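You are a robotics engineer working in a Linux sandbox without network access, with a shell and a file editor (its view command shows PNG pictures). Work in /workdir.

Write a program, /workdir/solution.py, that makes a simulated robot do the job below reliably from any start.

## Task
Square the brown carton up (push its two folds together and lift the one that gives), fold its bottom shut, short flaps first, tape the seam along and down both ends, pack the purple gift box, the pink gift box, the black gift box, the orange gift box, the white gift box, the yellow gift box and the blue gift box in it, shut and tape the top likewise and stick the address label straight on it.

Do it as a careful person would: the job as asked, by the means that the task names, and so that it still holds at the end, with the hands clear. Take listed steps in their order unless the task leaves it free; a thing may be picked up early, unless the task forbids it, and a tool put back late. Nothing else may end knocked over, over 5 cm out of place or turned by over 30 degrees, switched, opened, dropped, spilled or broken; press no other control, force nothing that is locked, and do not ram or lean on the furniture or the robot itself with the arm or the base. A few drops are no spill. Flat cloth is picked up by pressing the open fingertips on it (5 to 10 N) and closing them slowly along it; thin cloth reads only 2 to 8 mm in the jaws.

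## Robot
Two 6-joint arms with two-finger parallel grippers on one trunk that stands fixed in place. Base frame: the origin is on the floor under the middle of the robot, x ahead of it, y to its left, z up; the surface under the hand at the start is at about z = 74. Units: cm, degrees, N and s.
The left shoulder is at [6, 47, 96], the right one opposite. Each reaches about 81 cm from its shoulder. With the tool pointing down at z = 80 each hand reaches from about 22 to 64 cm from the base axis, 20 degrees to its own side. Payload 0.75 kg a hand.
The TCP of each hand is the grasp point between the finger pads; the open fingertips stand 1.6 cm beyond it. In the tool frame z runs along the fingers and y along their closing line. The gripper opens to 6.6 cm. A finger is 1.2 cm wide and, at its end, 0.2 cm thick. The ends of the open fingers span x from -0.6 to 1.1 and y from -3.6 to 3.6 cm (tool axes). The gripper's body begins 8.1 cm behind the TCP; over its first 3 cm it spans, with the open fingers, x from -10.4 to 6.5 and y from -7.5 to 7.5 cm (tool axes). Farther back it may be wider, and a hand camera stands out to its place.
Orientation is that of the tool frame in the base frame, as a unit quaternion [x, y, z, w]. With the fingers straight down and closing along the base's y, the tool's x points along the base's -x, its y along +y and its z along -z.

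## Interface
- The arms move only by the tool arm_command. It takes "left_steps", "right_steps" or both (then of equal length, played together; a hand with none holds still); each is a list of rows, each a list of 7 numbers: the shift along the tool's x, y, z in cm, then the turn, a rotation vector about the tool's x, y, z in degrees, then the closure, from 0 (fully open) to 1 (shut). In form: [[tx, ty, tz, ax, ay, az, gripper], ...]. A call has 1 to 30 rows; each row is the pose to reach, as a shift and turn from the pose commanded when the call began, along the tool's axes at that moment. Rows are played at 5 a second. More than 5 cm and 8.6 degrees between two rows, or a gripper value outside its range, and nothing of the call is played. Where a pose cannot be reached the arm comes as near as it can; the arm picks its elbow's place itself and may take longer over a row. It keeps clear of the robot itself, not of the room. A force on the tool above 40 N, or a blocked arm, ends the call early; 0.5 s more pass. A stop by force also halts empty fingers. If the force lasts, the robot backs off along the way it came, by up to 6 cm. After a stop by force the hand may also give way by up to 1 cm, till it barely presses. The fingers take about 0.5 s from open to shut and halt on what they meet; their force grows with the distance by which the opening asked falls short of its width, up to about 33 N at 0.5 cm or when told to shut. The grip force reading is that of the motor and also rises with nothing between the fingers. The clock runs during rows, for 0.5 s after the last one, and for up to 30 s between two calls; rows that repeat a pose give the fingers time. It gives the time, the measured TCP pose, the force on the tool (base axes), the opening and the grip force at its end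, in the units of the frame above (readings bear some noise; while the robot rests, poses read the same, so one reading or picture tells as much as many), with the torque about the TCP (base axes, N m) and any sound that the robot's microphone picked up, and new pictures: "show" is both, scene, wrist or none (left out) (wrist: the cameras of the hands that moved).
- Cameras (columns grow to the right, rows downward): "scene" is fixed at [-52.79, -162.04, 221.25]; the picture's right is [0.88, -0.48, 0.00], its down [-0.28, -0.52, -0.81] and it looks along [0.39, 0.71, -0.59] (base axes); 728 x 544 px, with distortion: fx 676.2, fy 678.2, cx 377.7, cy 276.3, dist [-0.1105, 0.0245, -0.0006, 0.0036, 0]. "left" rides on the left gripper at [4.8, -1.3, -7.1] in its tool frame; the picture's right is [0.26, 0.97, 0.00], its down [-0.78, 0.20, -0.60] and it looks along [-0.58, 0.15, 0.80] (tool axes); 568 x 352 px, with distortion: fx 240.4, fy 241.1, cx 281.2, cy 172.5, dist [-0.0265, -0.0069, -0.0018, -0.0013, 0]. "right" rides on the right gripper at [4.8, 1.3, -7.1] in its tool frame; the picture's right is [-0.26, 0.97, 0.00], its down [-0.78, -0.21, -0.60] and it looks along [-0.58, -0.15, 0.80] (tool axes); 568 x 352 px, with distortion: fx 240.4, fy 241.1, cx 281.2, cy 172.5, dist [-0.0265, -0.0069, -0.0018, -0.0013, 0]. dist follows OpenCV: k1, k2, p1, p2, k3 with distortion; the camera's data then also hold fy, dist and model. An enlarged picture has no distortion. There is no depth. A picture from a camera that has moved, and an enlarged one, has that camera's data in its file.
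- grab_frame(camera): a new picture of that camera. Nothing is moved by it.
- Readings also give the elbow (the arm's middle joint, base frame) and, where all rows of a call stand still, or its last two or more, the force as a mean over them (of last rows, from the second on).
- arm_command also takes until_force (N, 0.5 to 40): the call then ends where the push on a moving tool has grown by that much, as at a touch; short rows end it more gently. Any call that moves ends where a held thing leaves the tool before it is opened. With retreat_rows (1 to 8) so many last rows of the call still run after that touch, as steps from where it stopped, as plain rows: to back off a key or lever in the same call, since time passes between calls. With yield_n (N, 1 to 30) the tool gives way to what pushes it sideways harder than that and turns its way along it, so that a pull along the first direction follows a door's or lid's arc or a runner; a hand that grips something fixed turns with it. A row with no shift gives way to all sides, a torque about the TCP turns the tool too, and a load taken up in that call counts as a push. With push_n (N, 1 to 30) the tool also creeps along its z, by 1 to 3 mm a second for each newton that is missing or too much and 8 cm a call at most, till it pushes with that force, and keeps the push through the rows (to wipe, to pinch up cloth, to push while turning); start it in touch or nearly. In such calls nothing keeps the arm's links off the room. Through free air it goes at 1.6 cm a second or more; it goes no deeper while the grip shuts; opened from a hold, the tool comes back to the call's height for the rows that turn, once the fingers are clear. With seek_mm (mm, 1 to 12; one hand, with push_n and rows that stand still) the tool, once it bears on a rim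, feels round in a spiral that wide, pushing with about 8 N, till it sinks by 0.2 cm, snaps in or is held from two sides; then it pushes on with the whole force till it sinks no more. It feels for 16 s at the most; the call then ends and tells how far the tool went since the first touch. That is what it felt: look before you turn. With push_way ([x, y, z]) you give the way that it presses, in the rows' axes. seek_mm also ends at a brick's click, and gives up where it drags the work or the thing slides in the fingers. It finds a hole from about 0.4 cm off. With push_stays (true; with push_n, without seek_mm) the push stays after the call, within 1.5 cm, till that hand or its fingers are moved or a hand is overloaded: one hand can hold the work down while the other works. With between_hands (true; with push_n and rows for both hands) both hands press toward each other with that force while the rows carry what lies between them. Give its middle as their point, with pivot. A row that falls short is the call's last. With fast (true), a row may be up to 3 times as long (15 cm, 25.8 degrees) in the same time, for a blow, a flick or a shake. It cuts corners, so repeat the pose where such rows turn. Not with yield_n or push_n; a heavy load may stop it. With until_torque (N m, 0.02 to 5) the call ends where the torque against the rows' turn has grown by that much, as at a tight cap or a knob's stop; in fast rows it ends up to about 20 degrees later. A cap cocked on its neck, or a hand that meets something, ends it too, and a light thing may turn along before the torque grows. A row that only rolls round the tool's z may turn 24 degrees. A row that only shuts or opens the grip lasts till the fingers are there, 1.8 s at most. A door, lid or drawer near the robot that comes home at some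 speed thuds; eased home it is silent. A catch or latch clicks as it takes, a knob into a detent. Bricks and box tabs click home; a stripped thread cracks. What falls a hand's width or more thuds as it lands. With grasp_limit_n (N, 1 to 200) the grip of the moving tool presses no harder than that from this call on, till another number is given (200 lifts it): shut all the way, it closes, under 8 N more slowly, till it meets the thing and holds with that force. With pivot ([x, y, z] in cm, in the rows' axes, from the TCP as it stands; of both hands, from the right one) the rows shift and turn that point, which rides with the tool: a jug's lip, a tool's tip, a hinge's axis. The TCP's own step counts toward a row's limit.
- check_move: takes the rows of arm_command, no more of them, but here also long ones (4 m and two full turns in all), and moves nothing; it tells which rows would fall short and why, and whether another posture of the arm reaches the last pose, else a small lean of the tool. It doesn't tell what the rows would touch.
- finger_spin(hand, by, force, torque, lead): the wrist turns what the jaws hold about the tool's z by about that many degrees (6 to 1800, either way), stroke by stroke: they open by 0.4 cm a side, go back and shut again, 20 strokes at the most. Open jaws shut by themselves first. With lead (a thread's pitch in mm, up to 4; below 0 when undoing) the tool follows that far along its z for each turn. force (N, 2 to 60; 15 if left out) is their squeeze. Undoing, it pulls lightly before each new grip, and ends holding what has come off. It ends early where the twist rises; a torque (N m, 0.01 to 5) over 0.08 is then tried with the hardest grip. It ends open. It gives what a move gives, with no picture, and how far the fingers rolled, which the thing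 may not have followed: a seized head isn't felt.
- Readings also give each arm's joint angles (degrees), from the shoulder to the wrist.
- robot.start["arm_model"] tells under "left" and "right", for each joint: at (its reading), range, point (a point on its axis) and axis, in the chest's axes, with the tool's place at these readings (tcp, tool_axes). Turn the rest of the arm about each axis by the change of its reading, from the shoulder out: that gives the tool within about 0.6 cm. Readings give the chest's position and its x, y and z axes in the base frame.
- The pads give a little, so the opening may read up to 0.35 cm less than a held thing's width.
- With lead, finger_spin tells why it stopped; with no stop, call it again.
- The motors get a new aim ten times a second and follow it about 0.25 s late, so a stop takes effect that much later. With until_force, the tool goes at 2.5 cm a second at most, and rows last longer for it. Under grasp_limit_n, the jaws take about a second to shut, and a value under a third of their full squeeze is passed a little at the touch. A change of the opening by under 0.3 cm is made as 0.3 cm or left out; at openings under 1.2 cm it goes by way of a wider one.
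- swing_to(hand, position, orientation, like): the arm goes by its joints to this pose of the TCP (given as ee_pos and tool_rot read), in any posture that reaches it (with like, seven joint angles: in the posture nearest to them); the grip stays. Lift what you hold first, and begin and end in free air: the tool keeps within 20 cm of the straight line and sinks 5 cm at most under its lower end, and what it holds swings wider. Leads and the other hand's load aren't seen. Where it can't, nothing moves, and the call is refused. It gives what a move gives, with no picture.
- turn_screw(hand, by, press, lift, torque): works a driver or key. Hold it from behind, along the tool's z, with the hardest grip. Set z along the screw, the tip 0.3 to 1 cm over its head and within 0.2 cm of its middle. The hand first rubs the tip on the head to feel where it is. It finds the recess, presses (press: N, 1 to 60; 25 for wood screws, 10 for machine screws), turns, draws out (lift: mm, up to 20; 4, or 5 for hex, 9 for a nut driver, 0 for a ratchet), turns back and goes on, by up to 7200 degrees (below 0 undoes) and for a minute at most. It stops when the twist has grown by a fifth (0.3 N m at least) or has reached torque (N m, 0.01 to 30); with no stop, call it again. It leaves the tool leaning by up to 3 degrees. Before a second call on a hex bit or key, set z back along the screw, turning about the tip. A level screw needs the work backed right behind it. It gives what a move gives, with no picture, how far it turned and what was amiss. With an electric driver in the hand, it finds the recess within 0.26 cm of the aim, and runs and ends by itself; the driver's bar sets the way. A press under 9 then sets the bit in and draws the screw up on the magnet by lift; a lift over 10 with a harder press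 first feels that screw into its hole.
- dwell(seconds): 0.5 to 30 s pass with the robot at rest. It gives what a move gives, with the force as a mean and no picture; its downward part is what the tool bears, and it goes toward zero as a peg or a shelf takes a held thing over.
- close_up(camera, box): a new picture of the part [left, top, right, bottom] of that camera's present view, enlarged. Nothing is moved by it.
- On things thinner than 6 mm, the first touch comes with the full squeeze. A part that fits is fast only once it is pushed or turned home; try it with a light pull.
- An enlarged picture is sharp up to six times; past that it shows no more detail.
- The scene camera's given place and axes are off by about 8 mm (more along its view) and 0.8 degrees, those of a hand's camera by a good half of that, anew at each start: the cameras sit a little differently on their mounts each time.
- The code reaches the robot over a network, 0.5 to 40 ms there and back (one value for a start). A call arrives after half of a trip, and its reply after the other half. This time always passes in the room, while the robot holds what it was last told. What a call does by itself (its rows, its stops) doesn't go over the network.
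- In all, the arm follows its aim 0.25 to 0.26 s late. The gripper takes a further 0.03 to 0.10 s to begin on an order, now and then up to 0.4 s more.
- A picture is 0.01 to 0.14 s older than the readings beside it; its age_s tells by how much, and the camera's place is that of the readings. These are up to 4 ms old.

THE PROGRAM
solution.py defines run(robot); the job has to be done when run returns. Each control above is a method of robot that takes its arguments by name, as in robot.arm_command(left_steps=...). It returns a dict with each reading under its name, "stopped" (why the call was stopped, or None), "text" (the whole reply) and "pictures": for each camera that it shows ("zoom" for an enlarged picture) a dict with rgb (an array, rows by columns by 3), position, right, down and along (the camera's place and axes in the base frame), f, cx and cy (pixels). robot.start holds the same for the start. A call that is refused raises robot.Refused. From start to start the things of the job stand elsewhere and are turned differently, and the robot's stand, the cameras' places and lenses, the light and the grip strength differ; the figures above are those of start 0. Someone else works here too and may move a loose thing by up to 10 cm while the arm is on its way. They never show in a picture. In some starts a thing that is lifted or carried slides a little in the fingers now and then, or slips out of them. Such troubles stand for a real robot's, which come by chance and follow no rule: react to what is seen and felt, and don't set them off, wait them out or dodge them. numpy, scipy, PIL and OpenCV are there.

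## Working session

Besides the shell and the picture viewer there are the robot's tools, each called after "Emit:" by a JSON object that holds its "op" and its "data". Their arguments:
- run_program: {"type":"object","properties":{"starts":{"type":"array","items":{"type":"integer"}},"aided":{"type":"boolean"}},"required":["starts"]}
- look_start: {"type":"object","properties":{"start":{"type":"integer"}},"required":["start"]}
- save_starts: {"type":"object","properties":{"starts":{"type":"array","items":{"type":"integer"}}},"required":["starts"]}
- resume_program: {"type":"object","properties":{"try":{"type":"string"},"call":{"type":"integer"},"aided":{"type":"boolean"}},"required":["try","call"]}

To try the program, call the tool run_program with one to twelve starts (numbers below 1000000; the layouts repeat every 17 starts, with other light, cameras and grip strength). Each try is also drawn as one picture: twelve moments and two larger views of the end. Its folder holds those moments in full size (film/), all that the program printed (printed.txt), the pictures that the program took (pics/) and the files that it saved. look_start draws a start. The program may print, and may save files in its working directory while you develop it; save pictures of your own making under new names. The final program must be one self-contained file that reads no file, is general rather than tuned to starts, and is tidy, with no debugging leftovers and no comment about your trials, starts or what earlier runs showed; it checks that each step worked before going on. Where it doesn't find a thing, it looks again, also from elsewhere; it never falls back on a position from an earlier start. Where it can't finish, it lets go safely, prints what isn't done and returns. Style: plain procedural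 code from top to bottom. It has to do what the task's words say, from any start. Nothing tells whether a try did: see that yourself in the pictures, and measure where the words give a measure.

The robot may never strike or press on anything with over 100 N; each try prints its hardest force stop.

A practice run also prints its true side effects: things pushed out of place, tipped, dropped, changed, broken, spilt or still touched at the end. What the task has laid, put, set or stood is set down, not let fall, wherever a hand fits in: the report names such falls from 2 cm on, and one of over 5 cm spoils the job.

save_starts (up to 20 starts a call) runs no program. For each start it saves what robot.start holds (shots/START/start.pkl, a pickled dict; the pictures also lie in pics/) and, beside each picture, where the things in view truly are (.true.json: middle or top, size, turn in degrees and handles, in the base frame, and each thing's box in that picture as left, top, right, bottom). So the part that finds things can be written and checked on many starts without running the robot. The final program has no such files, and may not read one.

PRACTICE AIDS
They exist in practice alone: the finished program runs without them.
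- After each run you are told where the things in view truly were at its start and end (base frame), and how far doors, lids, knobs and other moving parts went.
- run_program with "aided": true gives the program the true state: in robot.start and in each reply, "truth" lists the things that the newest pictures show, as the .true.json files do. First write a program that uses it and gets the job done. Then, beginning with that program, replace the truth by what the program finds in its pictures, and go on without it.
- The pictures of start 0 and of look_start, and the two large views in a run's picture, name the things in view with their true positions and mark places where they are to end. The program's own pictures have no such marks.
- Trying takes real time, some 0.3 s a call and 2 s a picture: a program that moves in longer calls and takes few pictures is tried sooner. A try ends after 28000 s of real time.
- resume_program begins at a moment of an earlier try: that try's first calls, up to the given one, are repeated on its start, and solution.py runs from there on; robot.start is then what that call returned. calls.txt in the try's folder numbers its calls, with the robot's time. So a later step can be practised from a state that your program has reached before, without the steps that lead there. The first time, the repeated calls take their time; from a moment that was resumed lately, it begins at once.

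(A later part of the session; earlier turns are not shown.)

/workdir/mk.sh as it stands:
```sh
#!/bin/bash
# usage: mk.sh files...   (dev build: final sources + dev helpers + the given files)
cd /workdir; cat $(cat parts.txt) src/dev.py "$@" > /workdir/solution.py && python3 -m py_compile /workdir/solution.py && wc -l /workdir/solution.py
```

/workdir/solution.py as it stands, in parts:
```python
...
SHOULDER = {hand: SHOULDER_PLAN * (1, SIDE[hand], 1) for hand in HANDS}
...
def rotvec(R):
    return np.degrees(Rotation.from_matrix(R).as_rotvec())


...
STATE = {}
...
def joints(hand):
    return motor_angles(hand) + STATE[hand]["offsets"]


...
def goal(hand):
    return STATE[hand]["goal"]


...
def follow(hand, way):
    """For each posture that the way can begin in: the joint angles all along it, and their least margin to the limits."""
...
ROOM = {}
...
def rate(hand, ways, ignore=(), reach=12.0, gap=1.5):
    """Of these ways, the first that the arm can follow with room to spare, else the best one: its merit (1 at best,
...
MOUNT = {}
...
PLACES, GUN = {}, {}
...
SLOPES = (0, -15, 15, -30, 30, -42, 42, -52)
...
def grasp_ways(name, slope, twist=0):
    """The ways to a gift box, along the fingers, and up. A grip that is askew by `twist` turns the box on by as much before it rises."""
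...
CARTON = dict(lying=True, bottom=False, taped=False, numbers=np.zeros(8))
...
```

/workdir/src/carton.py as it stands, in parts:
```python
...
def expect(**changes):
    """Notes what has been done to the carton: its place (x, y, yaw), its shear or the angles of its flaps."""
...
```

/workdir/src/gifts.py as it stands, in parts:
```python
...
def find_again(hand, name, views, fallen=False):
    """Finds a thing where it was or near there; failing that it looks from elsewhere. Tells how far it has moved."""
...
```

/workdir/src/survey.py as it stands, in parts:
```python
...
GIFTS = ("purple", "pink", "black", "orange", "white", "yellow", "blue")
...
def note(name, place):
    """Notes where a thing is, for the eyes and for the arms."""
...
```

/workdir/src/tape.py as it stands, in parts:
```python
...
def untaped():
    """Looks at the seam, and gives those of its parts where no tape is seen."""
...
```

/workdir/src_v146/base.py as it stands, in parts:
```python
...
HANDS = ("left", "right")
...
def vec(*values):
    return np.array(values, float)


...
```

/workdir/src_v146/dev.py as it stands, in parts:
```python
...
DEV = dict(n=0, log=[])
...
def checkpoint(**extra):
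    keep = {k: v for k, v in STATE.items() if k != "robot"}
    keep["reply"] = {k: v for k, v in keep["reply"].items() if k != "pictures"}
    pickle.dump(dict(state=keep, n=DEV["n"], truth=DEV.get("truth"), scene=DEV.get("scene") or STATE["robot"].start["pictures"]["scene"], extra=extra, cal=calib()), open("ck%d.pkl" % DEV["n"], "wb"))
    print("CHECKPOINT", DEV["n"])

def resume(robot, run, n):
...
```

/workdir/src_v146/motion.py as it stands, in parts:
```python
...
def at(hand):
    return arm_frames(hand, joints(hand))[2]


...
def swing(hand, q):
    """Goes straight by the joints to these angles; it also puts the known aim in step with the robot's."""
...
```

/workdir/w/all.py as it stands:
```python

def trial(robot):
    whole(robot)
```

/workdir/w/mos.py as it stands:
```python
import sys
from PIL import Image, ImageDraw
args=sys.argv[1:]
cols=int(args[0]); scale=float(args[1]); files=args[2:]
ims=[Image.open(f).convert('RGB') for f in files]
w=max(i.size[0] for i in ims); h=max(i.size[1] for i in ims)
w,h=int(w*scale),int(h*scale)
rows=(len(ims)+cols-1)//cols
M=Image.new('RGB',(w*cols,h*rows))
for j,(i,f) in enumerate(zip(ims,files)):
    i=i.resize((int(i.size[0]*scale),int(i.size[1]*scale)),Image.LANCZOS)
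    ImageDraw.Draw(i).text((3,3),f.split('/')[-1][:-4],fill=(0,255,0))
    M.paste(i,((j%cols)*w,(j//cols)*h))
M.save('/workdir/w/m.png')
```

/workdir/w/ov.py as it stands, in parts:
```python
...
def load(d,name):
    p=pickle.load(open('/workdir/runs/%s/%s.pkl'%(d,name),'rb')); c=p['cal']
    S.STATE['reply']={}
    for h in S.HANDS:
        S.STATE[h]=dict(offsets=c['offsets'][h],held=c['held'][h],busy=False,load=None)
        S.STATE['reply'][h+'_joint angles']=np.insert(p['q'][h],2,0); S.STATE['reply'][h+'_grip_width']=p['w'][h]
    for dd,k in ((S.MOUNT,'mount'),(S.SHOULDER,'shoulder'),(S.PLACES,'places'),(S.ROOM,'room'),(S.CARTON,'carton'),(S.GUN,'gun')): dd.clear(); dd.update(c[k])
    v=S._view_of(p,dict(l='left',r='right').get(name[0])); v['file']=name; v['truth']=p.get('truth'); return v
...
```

View /workdir/w/m.png

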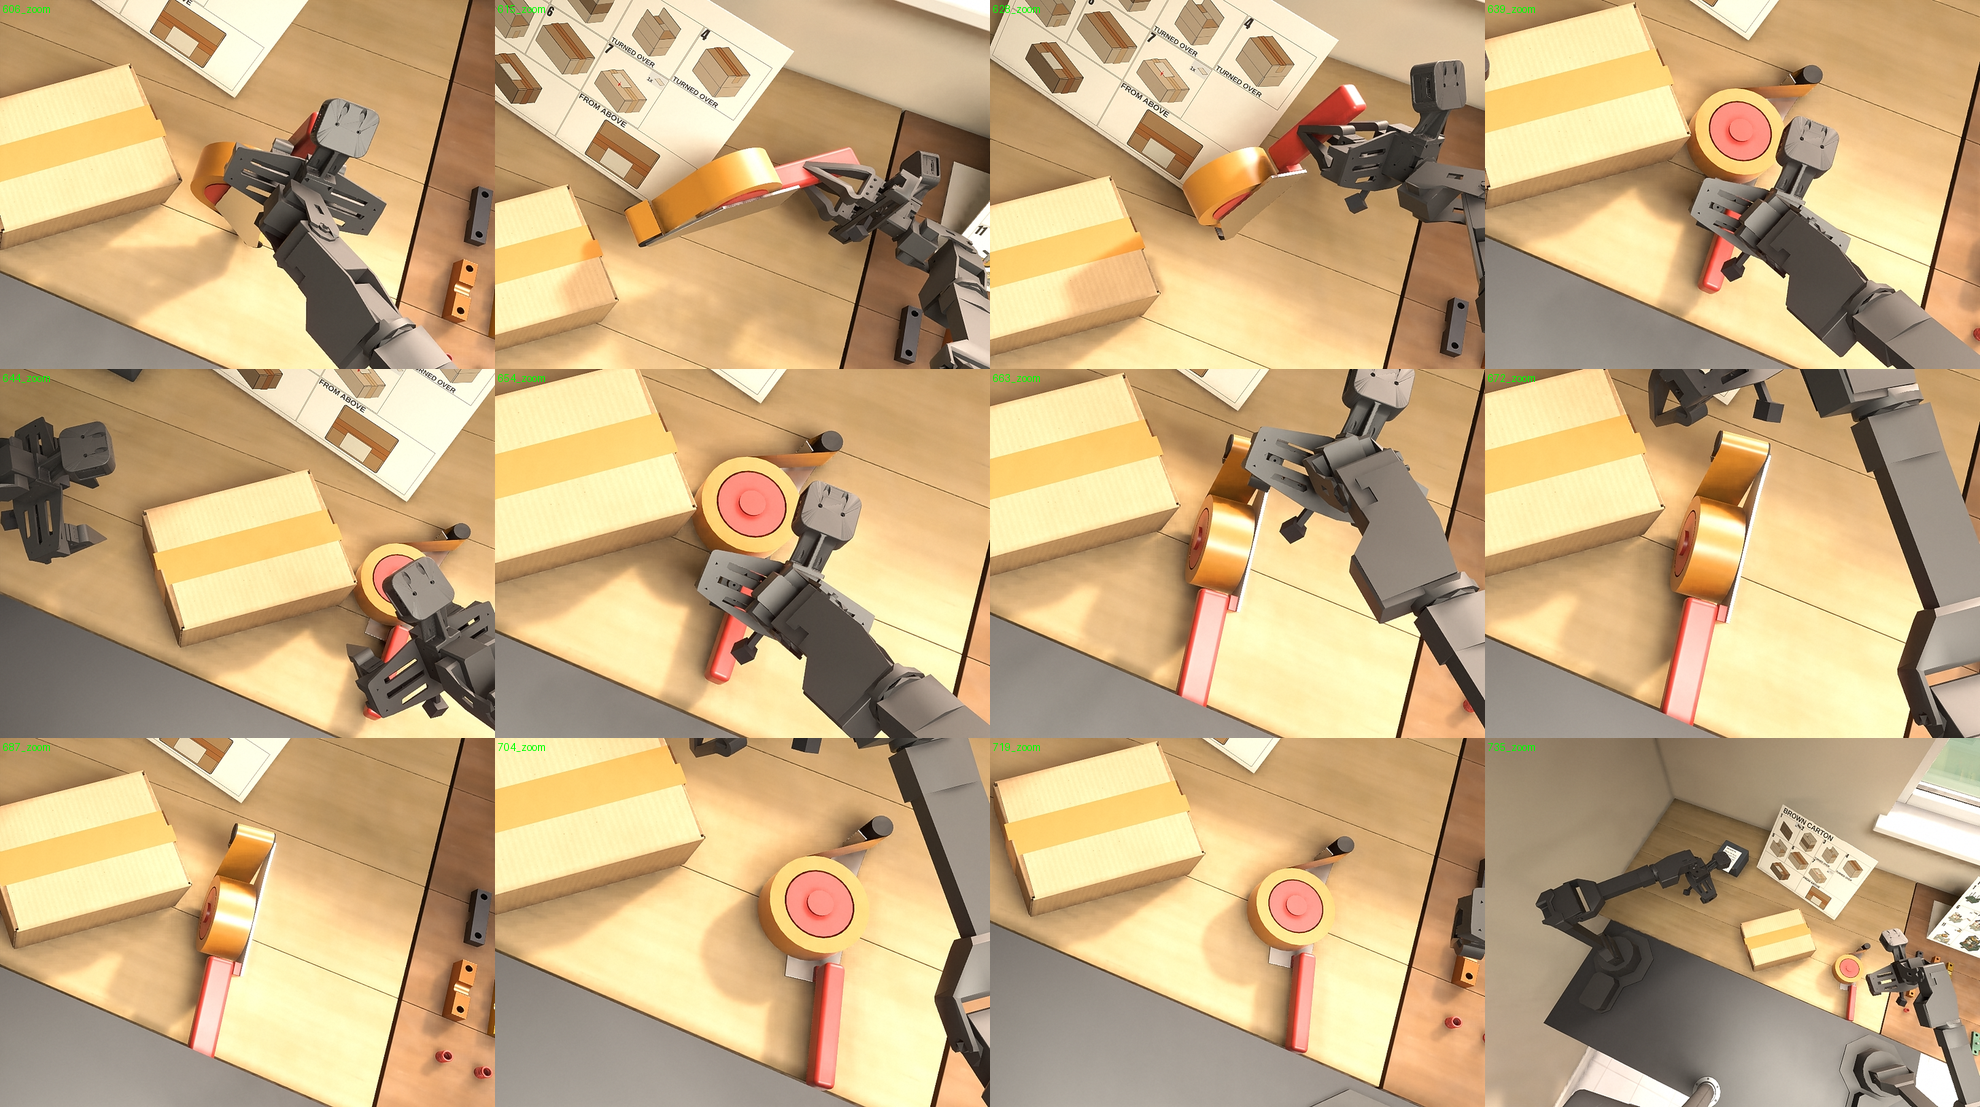

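```bash
cd /workdir && ./mk.sh w/all.py
```

```text
2792 /workdir/solution.py
```

Emit:
{"op": "run_program", "data": {"starts": [407]}}

```text
start 407: the program ran to its end; ended at 583 s after 375 calls; force stops 0; side effects: none; picture: runs/148_start407/film.png
truly, at the start (base frame, cm): brown carton middle [41.7, 14.0, 74.2], turned -99.0 degrees; purple gift box middle [33.9, 35.4, 75.9], turned 133.0 degrees; brown carton inside top [37.3, 14.7, 82.8], turned -99.0 degrees; pink gift box middle [23.8, 7.2, 75.9], turned -96.0 degrees; black gift box middle [44.5, 51.4, 75.9], turned -22.0 degrees; orange gift box middle [29.5, 48.3, 75.9], turned -25.0 degrees; white gift box middle [72.1, -32.2, 75.9], turned 28.0 degrees; yellow gift box middle [51.0, -40.5, 75.9], turned 69.0 degrees; blue gift box middle [61.6, -37.9, 75.9], turned 155.0 degrees; address label middle [62.4, 30.8, 81.5], turned -97.0 degrees; brown carton left wall middle [42.3, 17.4, 74.9], turned to 2.0 degrees (shut 90.0, open 0.0); brown carton left bottom flap middle [33.4, 18.9, 74.9], turned to 0.0 degrees (shut 90.0, open 0.0); brown carton left top flap middle [51.2, 16.0, 74.9], turned to 0.0 degrees (shut 90.0, open 0.0); label feeder middle [65.0, 30.4, 77.7], turned -97.0 degrees; brown carton back bottom flap middle [29.7, -1.2, 75.2], turned to 0.0 degrees (shut 90.0, open 0.0); brown carton front bottom flap middle [32.5, 15.5, 74.2], turned to 0.0 degrees (shut 90.0, open 0.0)
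truly, at the end (base frame, cm): brown carton middle [42.3, 3.6, 79.2], turned -49.0 degrees; purple gift box middle [35.6, 3.5, 76.7], turned 42.0 degrees; brown carton inside top [35.7, -2.1, 74.8], turned -49.0 degrees; pink gift box middle [30.7, -1.1, 76.7], turned -48.0 degrees; black gift box middle [39.7, -2.0, 77.0], turned -49.0 degrees; orange gift box middle [45.5, 26.3, 76.5], turned -71.0 degrees; white gift box middle [72.1, -32.2, 75.9], turned 28.0 degrees; yellow gift box middle [51.0, -40.5, 75.9], turned 69.0 degrees; blue gift box middle [61.6, -37.9, 75.9], turned 155.0 degrees; address label middle [62.4, 30.8, 81.5], turned -97.0 degrees; brown carton back top flap middle [27.3, -10.2, 87.4], turned to -44.1 degrees (shut 90.0, open 0.0); red tape gun middle [38.8, -24.3, 76.9], turned 0.0 degrees; brown carton right top flap middle [43.9, -11.6, 88.2], turned to 0.1 degrees (shut 90.0, open 0.0); brown carton back wall middle [29.6, -8.2, 79.2], turned to 92.3 degrees (shut 90.0, open 0.0); label feeder middle [65.0, 30.4, 77.7], turned -97.0 degrees; brown carton right wall middle [43.9, -11.6, 79.2], turned to 87.7 degrees (shut 90.0, open 0.0)
truly, parts that move: brown carton left wall turns from 90 (shut) to 0 (open) degrees: 2 at the start, 2 to 135 on the way, 87.7 at the end; brown carton left bottom flap turns from 90 (shut) to 0 (open) degrees: 0 at the start, 0 to 162.4 on the way, 90.2 at the end; brown carton left top flap turns from 90 (shut) to 0 (open) degrees: 0 at the start, 0 to 0 on the way, -0 at the end; brown carton back bottom flap turns from 90 (shut) to 0 (open) degrees: 0 at the start, -4.5 to 90.6 on the way, 90.4 at the end; brown carton front bottom flap turns from 90 (shut) to 0 (open) degrees: 0 at the start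, -1.5 to 90.6 on the way, 90.3 at the end; brown carton back wall turns from 90 (shut) to 0 (open) degrees: 178 at the start, 45 to 178 on the way, 92.3 at the end; brown carton back top flap turns from 90 (shut) to 0 (open) degrees: 0 at the start, -79.1 to 0.3 on the way, -44.1 at the end; brown carton front top flap turns from 90 (shut) to 0 (open) degrees: 0 at the start, -80.4 to 1.1 on the way, -44.9 at the end
```

```bash
cd /workdir; d=runs/148_start407; grep -v '^ *$' $d/printed.txt | grep -v "press" | cut -c1-220; ls $d/*.png | sed 's#.*/##' | sort -k1.2n | tail -40 | tr '\n' ' '; tail -50 $d/calls.txt | awk '{printf "%s %s %s | ", $1,$2,$4}'
```

```text
CHECKPOINT 42
== 0 lay_ready t=109 CHECKPOINT 63
stopped: stopped in row 8 (left hand): the force on the tool changed by as much as was asked; the commanded pose now lies on the row's line, as far along as the tool got
stopped: stopped in row 14 (right hand): the force on the tool changed by as much as was asked; the commanded pose now lies on the row's line, as far along as the tool got
inspect [  40.6    8.9 -104.4   -2.9    0.4    0.     2.9   -0.4] [np.float64(0.67), np.float64(0.6), np.float64(0.6), np.float64(0.34)]
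== 1 square t=163 CHECKPOINT 92
inspect [ 37.1  -2.9 -49.3  -1.2   0.9  -0.4  -0.4   1. ] [np.float64(0.55), np.float64(0.16)]
== 2 stand_up t=193 CHECKPOINT 108
inspect [ 36.9  -2.8 -51.    2.4  -1.4  -1.8 105.3 105.8] [np.float64(0.71)]
== 3 crease_short_flaps t=224 CHECKPOINT 121
glance [ 37.1  -2.5 -52.6   3.3  91.4  92.6 105.4 105.5] 0.6
== 4 fold_long_flaps t=247 CHECKPOINT 134
gun [142.9   0.8   1.2   0.1   0.5] 0.4 0.71
gun [141.5   0.8   1.2  -0.    0.2] 2.2 0.91
gun [142.1   0.7   1.2   0.1   1. ] 0.7 0.8
glance [ 36.9  -2.5 -52.7   3.1  91.6  90.3 105.3 104.8] 0.68
glance [ 36.9  -2.5 -52.7   3.2  90.8  91.4 105.  105.9] 0.62
glance [ 37.1  -2.4 -52.7   2.7  92.3  92.2 105.2 105.6] 0.57
   slope (-6, -6) 0.9715760719827897
gun [142.1   1.    1.3   0.3  -0.1] 0.2 0.64
gun [143.    0.9   1.2   0.4  -0.1] 0.2 0.69
inspect [ 37.6  -2.5 -52.5   2.1  78.8  89.9 105.5 105.4] [np.float64(0.56)]
tape {'left': True, 'right': True, 'top': True}
== 5 tape_shut t=367 CHECKPOINT 223
inspect [ 41.2  -3.6 -90.5  -2.4  -0.3   2.    1.1   0.7] [np.float64(0.64), np.float64(0.16)]
== 6 tip_over t=390 CHECKPOINT 237
inspect [ 36.9  -3.4 -49.8  -2.3   0.6  -0.9  -0.6  -0.3] [np.float64(0.65), np.float64(0.2)]
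== 7 stand_up t=415 CHECKPOINT 252
inspect [ 36.8  -3.9 -51.1  -2.3 -43.9 -46.   -1.7   1. ] [np.float64(0.62)]
glance [ 37.1  -3.2 -50.2  -2.3 -43.9 -45.1  -0.4  -0.2] 0.7
packed purple 0.81
glance [ 37.   -3.2 -50.   -2.3 -44.2 -45.6  -1.8  -0.4] 0.65
packed pink 0.85
glance [ 36.3  -2.5 -49.8  -2.3 -44.2 -45.1  -0.4  -0.2] 0.71
packed black 0.75
337 swing_to stopped stopped (left hand): the held thing left the tool; the commanded pose is now the measured one
stopped: stopped (left hand): the held thing left the tool; the commanded pose is now the measured one
LOST orange
TROUBLE 367 the left hand cannot reach [50. 30. 81.] ['whole', 'pack_all', 'pack', 'move_aside', 'take_gift', 'close_on', 'move', 'move', 'plan_rows', 'next_row']
CHECKPOINT 367
z212.png l214.png r218.png z219.png l221.png r223.png l234.png r236.png z237.png l249.png r251.png z252.png l261.png r263.png z264.png l269.png l273.png l276.png l283.png z284.png l289.png l293.png l297.png l304.png z305.png l311.png l315.png l319.png l326.png z327.png l332.png l336.png l345.png z346.png l350.png l354.png l356.png l362.png l367.png s368.png 325 526.6 swing_to | 326 526.6 grab_frame | 327 526.7 close_up | 328 528.6 arm_command | 329 529.4 swing_to | 330 531.5 arm_command | 331 534.1 swing_to | 332 534.1 grab_frame | 333 536.0 arm_command | 334 538.3 arm_command | 335 539.4 arm_command | 336 539.4 grab_frame | 337 542.4 swing_to | 338 543.1 swing_to | 339 543.8 swing_to | 340 544.9 swing_to | 341 546.1 swing_to | 342 547.6 arm_command | 343 548.5 arm_command | 344 550.5 swing_to | 345 550.5 grab_frame | 346 550.7 close_up | 347 552.5 arm_command | 348 553.9 arm_command | 349 555.6 swing_to | 350 555.7 grab_frame | 351 557.5 arm_command | 352 559.8 arm_command | 353 560.9 arm_command | 354 560.9 grab_frame | 355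 563.4 swing_to | 356 563.4 grab_frame | 357 565.0 arm_command | 358 566.1 arm_command | 359 567.4 arm_command | 360 568.3 arm_command | 361 569.2 arm_command | 362 569.2 grab_frame | 363 570.5 arm_command | 364 571.9 arm_command | 365 573.2 swing_to | 366 575.0 swing_to | 367 575.0 grab_frame | 368 575.1 grab_frame | 369 576.4 arm_command | 370 577.5 arm_command | 371 580.1 swing_to | 372 581.4 arm_command | 373 582.1 arm_command | 374 582.8 swing_to | 
```

View /workdir/runs/148_start407/film.png

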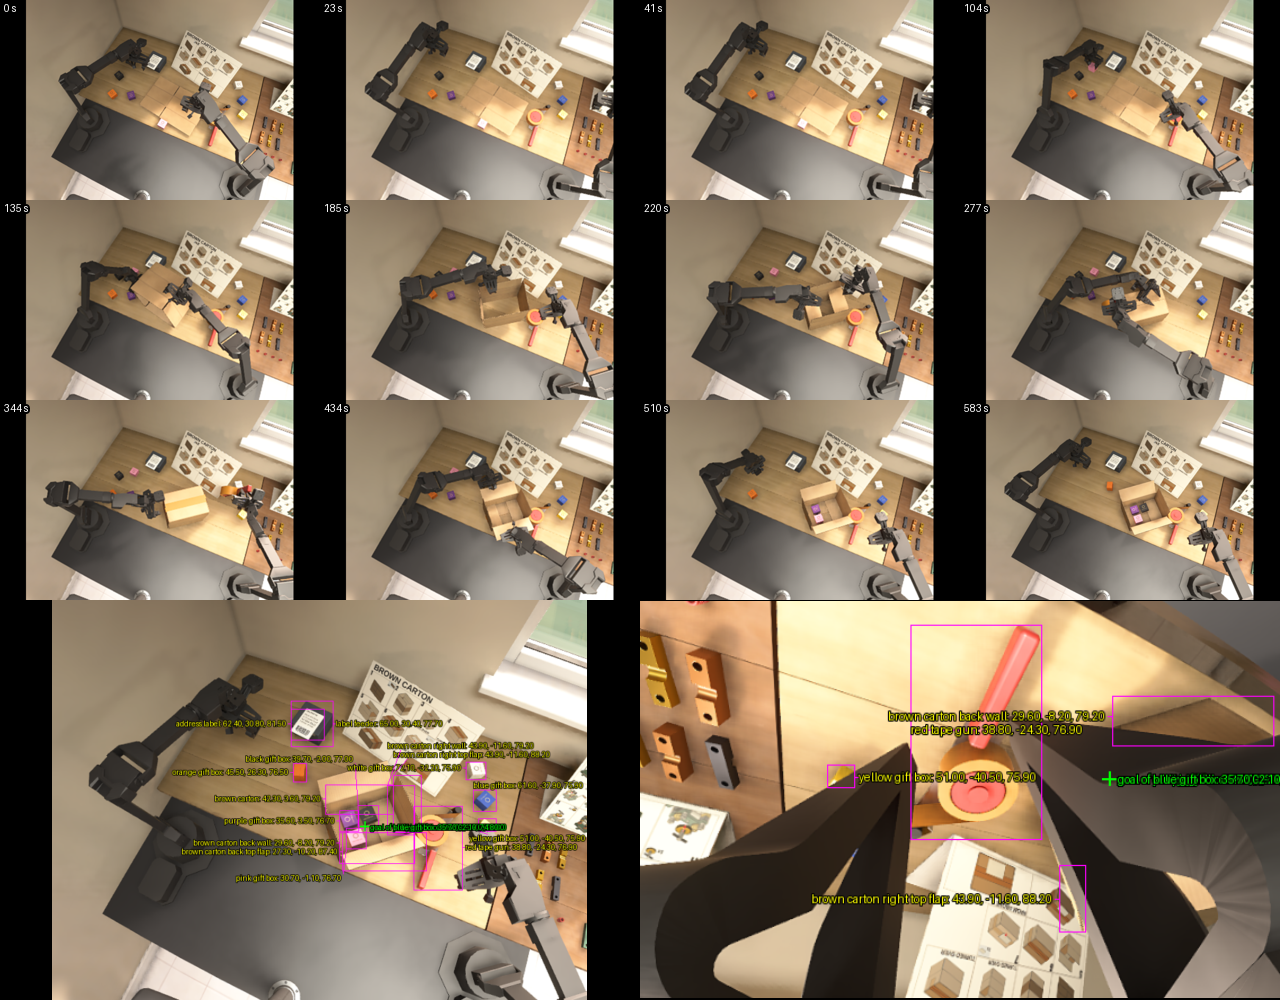

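```bash
cd /workdir && cat w/ov.py | head -60; cat > w/o407.py <<'EOF'
import sys; sys.path.insert(0,'/workdir')
import pickle, numpy as np, solution as S
from solution import *
c=pickle.load(open('/workdir/runs/148_start407/ck367.pkl','rb'))
STATE.update(c['state'])
for d,k in ((MOUNT,'mount'),(SHOULDER,'shoulder'),(PLACES,'places'),(ROOM,'room'),(CARTON,'carton'),(GUN,'gun')): d.update(c['cal'][k])
print(PLACES['orange'], joints('left').round(), goal('left').round(2))
for n in ('l345','l350','l354','l356','l362','l367'):
    p=pickle.load(open('/workdir/runs/148_start407/%s.pkl'%n,'rb')); print(n, p['cal']['places'].get('orange'), p['q']['left'].round())
for slope in SLOPES+(75,90,105,-75,-90,-105):
    r=rate('left',grasp_ways('orange',slope),('orange','right'),gap=0.8)
    ws=grasp_ways('orange',slope)
    k=min(range(len(ws)),key=lambda k: np.linalg.norm(rotvec(goal('left')[:3,:3].T@ws[k][0][:3,:3])))
    print(slope, round(r[0],2), r[1], 'nearest',k, round(np.linalg.norm(rotvec(goal('left')[:3,:3].T@ws[k][0][:3,:3])),1), [round(m,1) for _,m in follow('left',ws[k])])
EOF
python3 w/o407.py
```

```text
"""ov.py RUNDIR 'model code' names... : overlay of solids on saved views -> w/m.png"""
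import sys,pickle,numpy as np,cv2
sys.path.insert(0,'/workdir'); import solution as S
def load(d,name):
    p=pickle.load(open('/workdir/runs/%s/%s.pkl'%(d,name),'rb')); c=p['cal']
    S.STATE['reply']={}
    for h in S.HANDS:
        S.STATE[h]=dict(offsets=c['offsets'][h],held=c['held'][h],busy=False,load=None)
        S.STATE['reply'][h+'_joint angles']=np.insert(p['q'][h],2,0); S.STATE['reply'][h+'_grip_width']=p['w'][h]
    for dd,k in ((S.MOUNT,'mount'),(S.SHOULDER,'shoulder'),(S.PLACES,'places'),(S.ROOM,'room'),(S.CARTON,'carton'),(S.GUN,'gun')): dd.clear(); dd.update(c[k])
    v=S._view_of(p,dict(l='left',r='right').get(name[0])); v['file']=name; v['truth']=p.get('truth'); return v
def draw(v,solids,others=()):
    im=v['rgb'].copy(); c=S.corners_of(solids); m=S.edge_marks(solids,v,5,others); pts=S.marked(c,m); px,seen=S.sight(v,pts)
    for p in px[seen]: cv2.circle(im,(int(round(p[0])),int(round(p[1]))),1,(0,255,0),-1)
    cv2.putText(im,v['file'],(4,16),0,0.6,(255,255,0),2); return im
def sheet(ims,cols,h=300):
    ims=[cv2.resize(i,(int(i.shape[1]*h/i.shape[0]),h),interpolation=cv2.INTER_AREA) for i in ims]; w=max(i.shape[1] for i in ims)
    ims=[np.pad(i,((0,0),(0,w-i.shape[1]),(0,0))) for i in ims]; ims+=[ims[0]*0]*(-len(ims)%cols)
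    cv2.imwrite('/workdir/w/m.png',np.vstack([np.hstack(ims[k:k+cols]) for k in range(0,len(ims),cols)])[...,::-1])
[ 45.3   27.87 107.81   1.  ] [  -3.   32.  123.   88.   57. -151.] [[-0.15  0.96  0.25 44.2 ]
 [ 0.48  0.29 -0.83 32.43]
 [-0.87  0.   -0.5  81.12]
 [ 0.    0.    0.    1.  ]]
l345 [42.58 27.65  0.  ] [ 25.  -9. 112.   0.  69.  -4.]
l350 [ 52.78  25.89 124.88   1.  ] [ 32.  34.  84. -16.  60.  73.]
l354 [ 52.72  26.   120.76   1.  ] [ 30.  34.  84. -16.  58.  66.]
l356 None [ 23.  23. 102.  12.  50. -59.]
l362 [  46.     26.   -162.59    1.  ] [ 23.  24. 101.  11.  51. -58.]
l367 [46.08 26.24 16.94  1.  ] [  -3.   32.  124.   88.   59. -152.]
0 -5.86 3 nearest 2 93.0 []
-15 -6.91 1 nearest 2 97.7 []
15 -2.69 3 nearest 2 90.1 []
-30 -2.63 7 nearest 4 93.6 []
30 0.67 3 nearest 2 89.1 []
-42 0.97 7 nearest 4 91.3 [np.float64(-8.4), np.float64(-11.4)]
42 0.98 3 nearest 2 89.8 [np.float64(-6.4), np.float64(-22.5)]
-52 0.97 7 nearest 4 90.2 [np.float64(-1.0), np.float64(-2.6)]
75 0.98 2 nearest 2 97.7 [np.float64(28.7), np.float64(4.4)]
90 0.98 2 nearest 0 93.6 [np.float64(10.8), np.float64(10.8)]
105 0.98 2 nearest 0 90.9 [np.float64(11.6), np.float64(11.6)]
-75 0.97 6 nearest 1 90.9 [np.float64(11.6), np.float64(11.6)]
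-90 0.98 6 nearest 1 93.6 [np.float64(11.2), np.float64(11.2)]
-105 0.97 6 nearest 7 97.7 [np.float64(29.2), np.float64(4.7)]
```

```bash
cd /workdir && d=runs/147_start407/pics; python3 w/mos.py 3 1.1 $d/585_left.png $d/587_right.png $d/588_zoom.png $d/590_left.png $d/592_right.png $d/594_right.png $d/641_left.png $d/643_right.png $d/646_left.png $d/648_right.png $d/650_right.png $d/701_right.png
```

```text
(no output)
```

View /workdir/w/m.png

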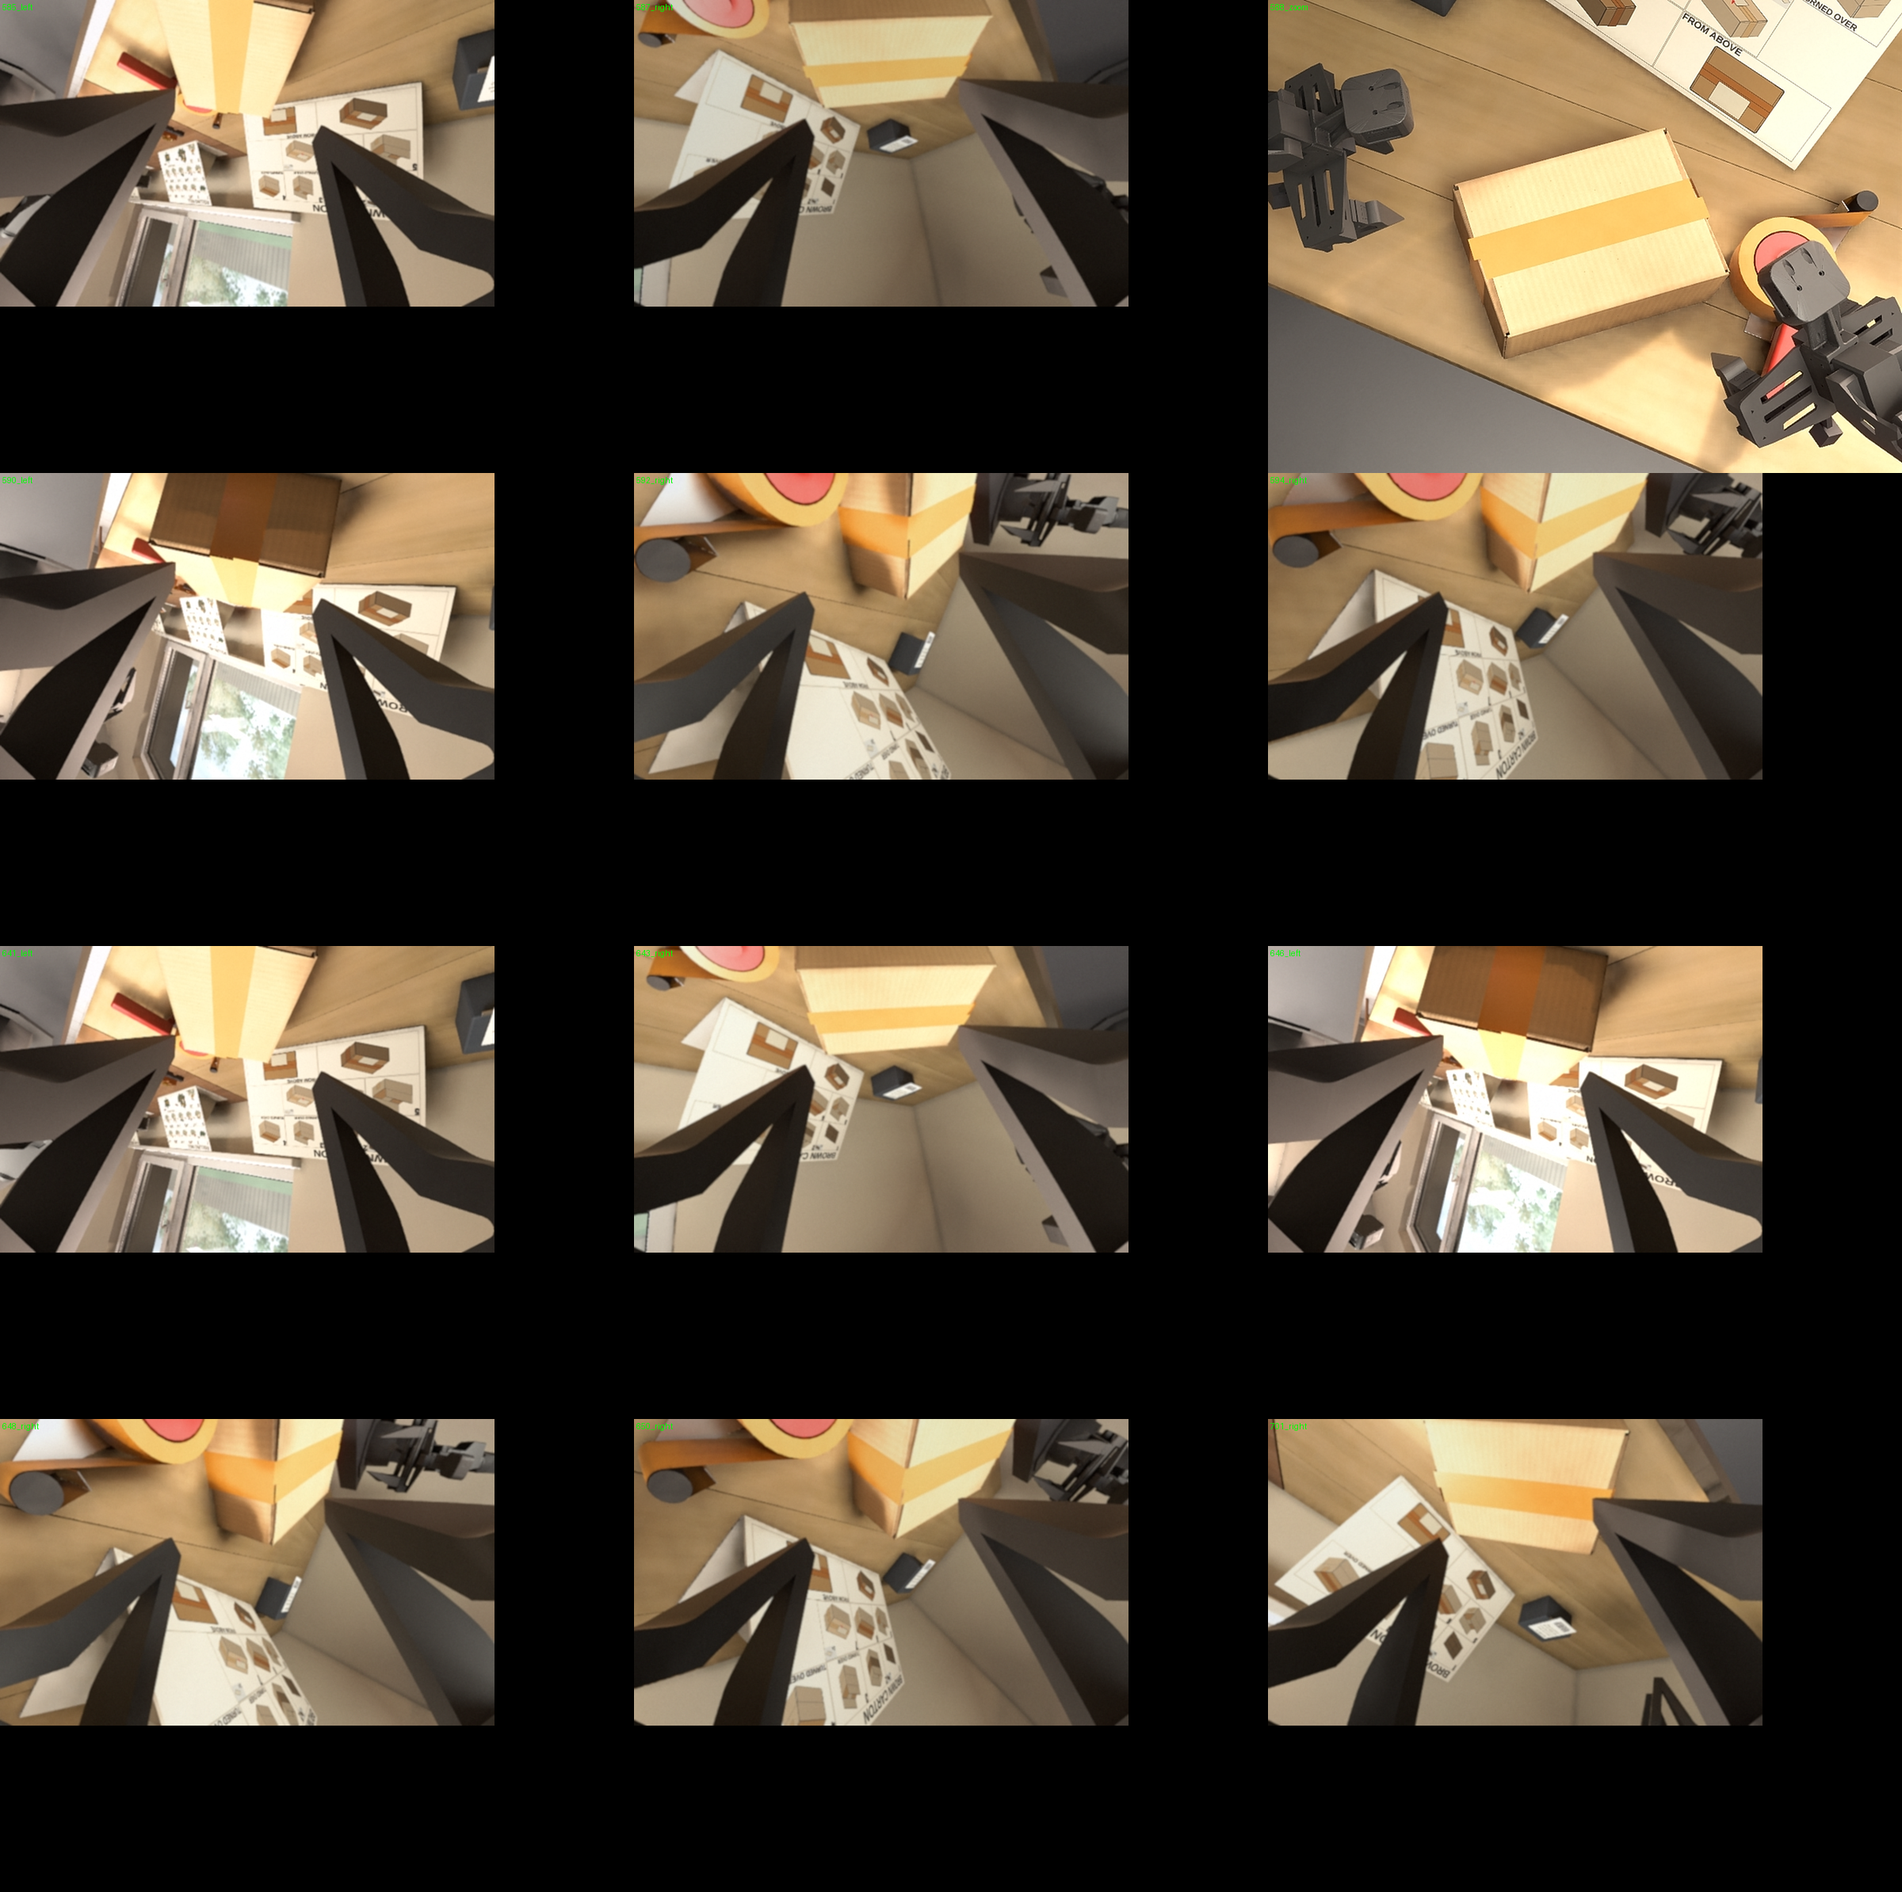

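```bash
cd /workdir && cat w/ends.py; sed -n '535,556p' runs/147_start407/calls.txt | awk '{printf "%s %s %s | ", $1,$2,$4}'; cat > w/x4.py <<'EOF'

def trial(robot):
    resume(robot, 148, 223)
    STATE["reply"] = robot.start
    DEV["n"] = int(open("/workdir/w/at.txt").read())
    for name in GIFTS: PLACES.pop(name, None); ROOM.pop(name, None)
    for h in HANDS:
        STATE[h].update(grip=0.0, q=joints(h), goal=at(h), aim=at(h)); swing(h, joints(h))
    CARTON.update(lying=False, bottom=True, taped=True)
    expect(place=(36.7, -2.2, -51), shear=-2.3, near=90, far=90, lefthand=90, righthand=102)
    if DEV["n"] < 600:
        print(untaped())
    else:
        note("gun", vec(35, -27, 0))
        find_again("right", "gun", [], fallen=True)
        print(PLACES["gun"])
    checkpoint()
EOF
./mk.sh w/all.py w/x4.py; echo 542 > w/at.txt
```

```text
"""ends.py RUNDIRS... : rectified end walls after each taping -> w/m.png"""
import sys,glob,os,pickle,numpy as np,cv2
sys.path.insert(0,'/workdir/w'); import ov; from ov import S
def wall(v,C,s):
    yy,zz=np.meshgrid(np.arange(-9.5,9.5,0.1),np.arange(1.5,-8,-0.1))
    P=S.apply(C,np.stack([np.full(yy.shape,s*(S.HALF[0]+0.18)),s*yy,S.TOP+zz],-1).reshape(-1,3))
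    px,seen=S.sight(v,P); n=C[:3,0]*s; d=v['eye'][:3,3]-P.mean(0)
    im=S.sample(v['rgb'],S.project(v,P).reshape(*yy.shape,2))
    return seen.mean()**2*max(0,n@S.unit(d))*min(S.scale_at(v,P.mean(0)),9),im
rows=[]
for d in sys.argv[1:]:
    d=os.path.basename(d); names=sorted((os.path.basename(f)[:-4] for f in glob.glob('/workdir/runs/%s/[lrz][0-9]*.pkl'%d)),key=lambda n:int(n[1:]))
    sessions,cur,had=[],None,False
    for n in names:
        c=pickle.load(open('/workdir/runs/%s/%s.pkl'%(d,n),'rb'))['cal']
        if 'gun' not in c['places'] and c['gun'].get('home') is not None: had,cur=True,None; continue
        if had and c['carton']['taped']: cur=[]; sessions.append(cur); had=False
        if cur is not None and not c['carton']['lying'] and len(cur)<10 and (not cur or int(n[1:])-int(cur[-1][1:])<6): cur.append(n)
    ims=[]
    for ses in sessions:
        ov.load(d,ses[min(5,len(ses)-1)]); C=S.carton_now(); vs=[ov.load(d,n) for n in ses[2:]]
        if not vs: continue
        for s in (-1,1):
            (q,im),v=max(((wall(v,C,s),v) for v in vs),key=lambda t:t[0][0]); im=im.copy()
            for z in (0,2,4,6): cv2.line(im,(0,15+10*z),(8,15+10*z),(0,255,0))
            cv2.putText(im,'%s %s %s'%(d.split('start')[1],'LR'[s>0],v['file']),(12,90),0,0.4,(0,0,255),1); ims.append(im)
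    rows+=ims
ov.sheet(rows,8,95)
535 835.5 grab_frame | 536 835.5 close_up | 537 837.0 swing_to | 538 837.0 grab_frame | 539 840.7 swing_to | 540 840.7 grab_frame | 541 840.7 close_up | 542 842.8 swing_to | 543 842.8 grab_frame | 544 845.0 swing_to | 545 845.0 grab_frame | 546 846.4 swing_to | 547 846.4 grab_frame | 548 847.8 arm_command | 549 850.2 swing_to | 550 850.2 grab_frame | 551 850.2 close_up | 552 852.1 arm_command | 553 853.9 arm_command | 554 858.0 arm_command | 555 860.1 arm_command | 556 861.8 arm_command | 2809 /workdir/solution.py
```

```bash
cd /workdir; ls; cat w/at.txt; cat w/x4.py; wc -l src/*.py
```

```text
__pycache__
final_v147.py
lp.sh
mk.sh
odd.sh
parts.txt
pics
pm.sh
runs
shots
solution.py
sq.sh
src
src_v140
src_v146
start0
sum.sh
w
542

def trial(robot):
    resume(robot, 148, 223)
    STATE["reply"] = robot.start
    DEV["n"] = int(open("/workdir/w/at.txt").read())
    for name in GIFTS: PLACES.pop(name, None); ROOM.pop(name, None)
    for h in HANDS:
        STATE[h].update(grip=0.0, q=joints(h), goal=at(h), aim=at(h)); swing(h, joints(h))
    CARTON.update(lying=False, bottom=True, taped=True)
    expect(place=(36.7, -2.2, -51), shear=-2.3, near=90, far=90, lefthand=90, righthand=102)
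    if DEV["n"] < 600:
        print(untaped())
    else:
        note("gun", vec(35, -27, 0))
        find_again("right", "gun", [], fallen=True)
        print(PLACES["gun"])
    checkpoint()
   124 src/base.py
   115 src/carton.py
   146 src/dev.py
   139 src/flaps.py
   237 src/gifts.py
     6 src/head.py
   171 src/label.py
    44 src/main.py
   208 src/motion.py
   126 src/motion0.py
   216 src/motion1.py
    93 src/pack.py
   216 src/room.py
   261 src/setup.py
    54 src/shapes.py
   374 src/survey.py
   357 src/tape.py
   250 src/vision.py
  3137 total
```

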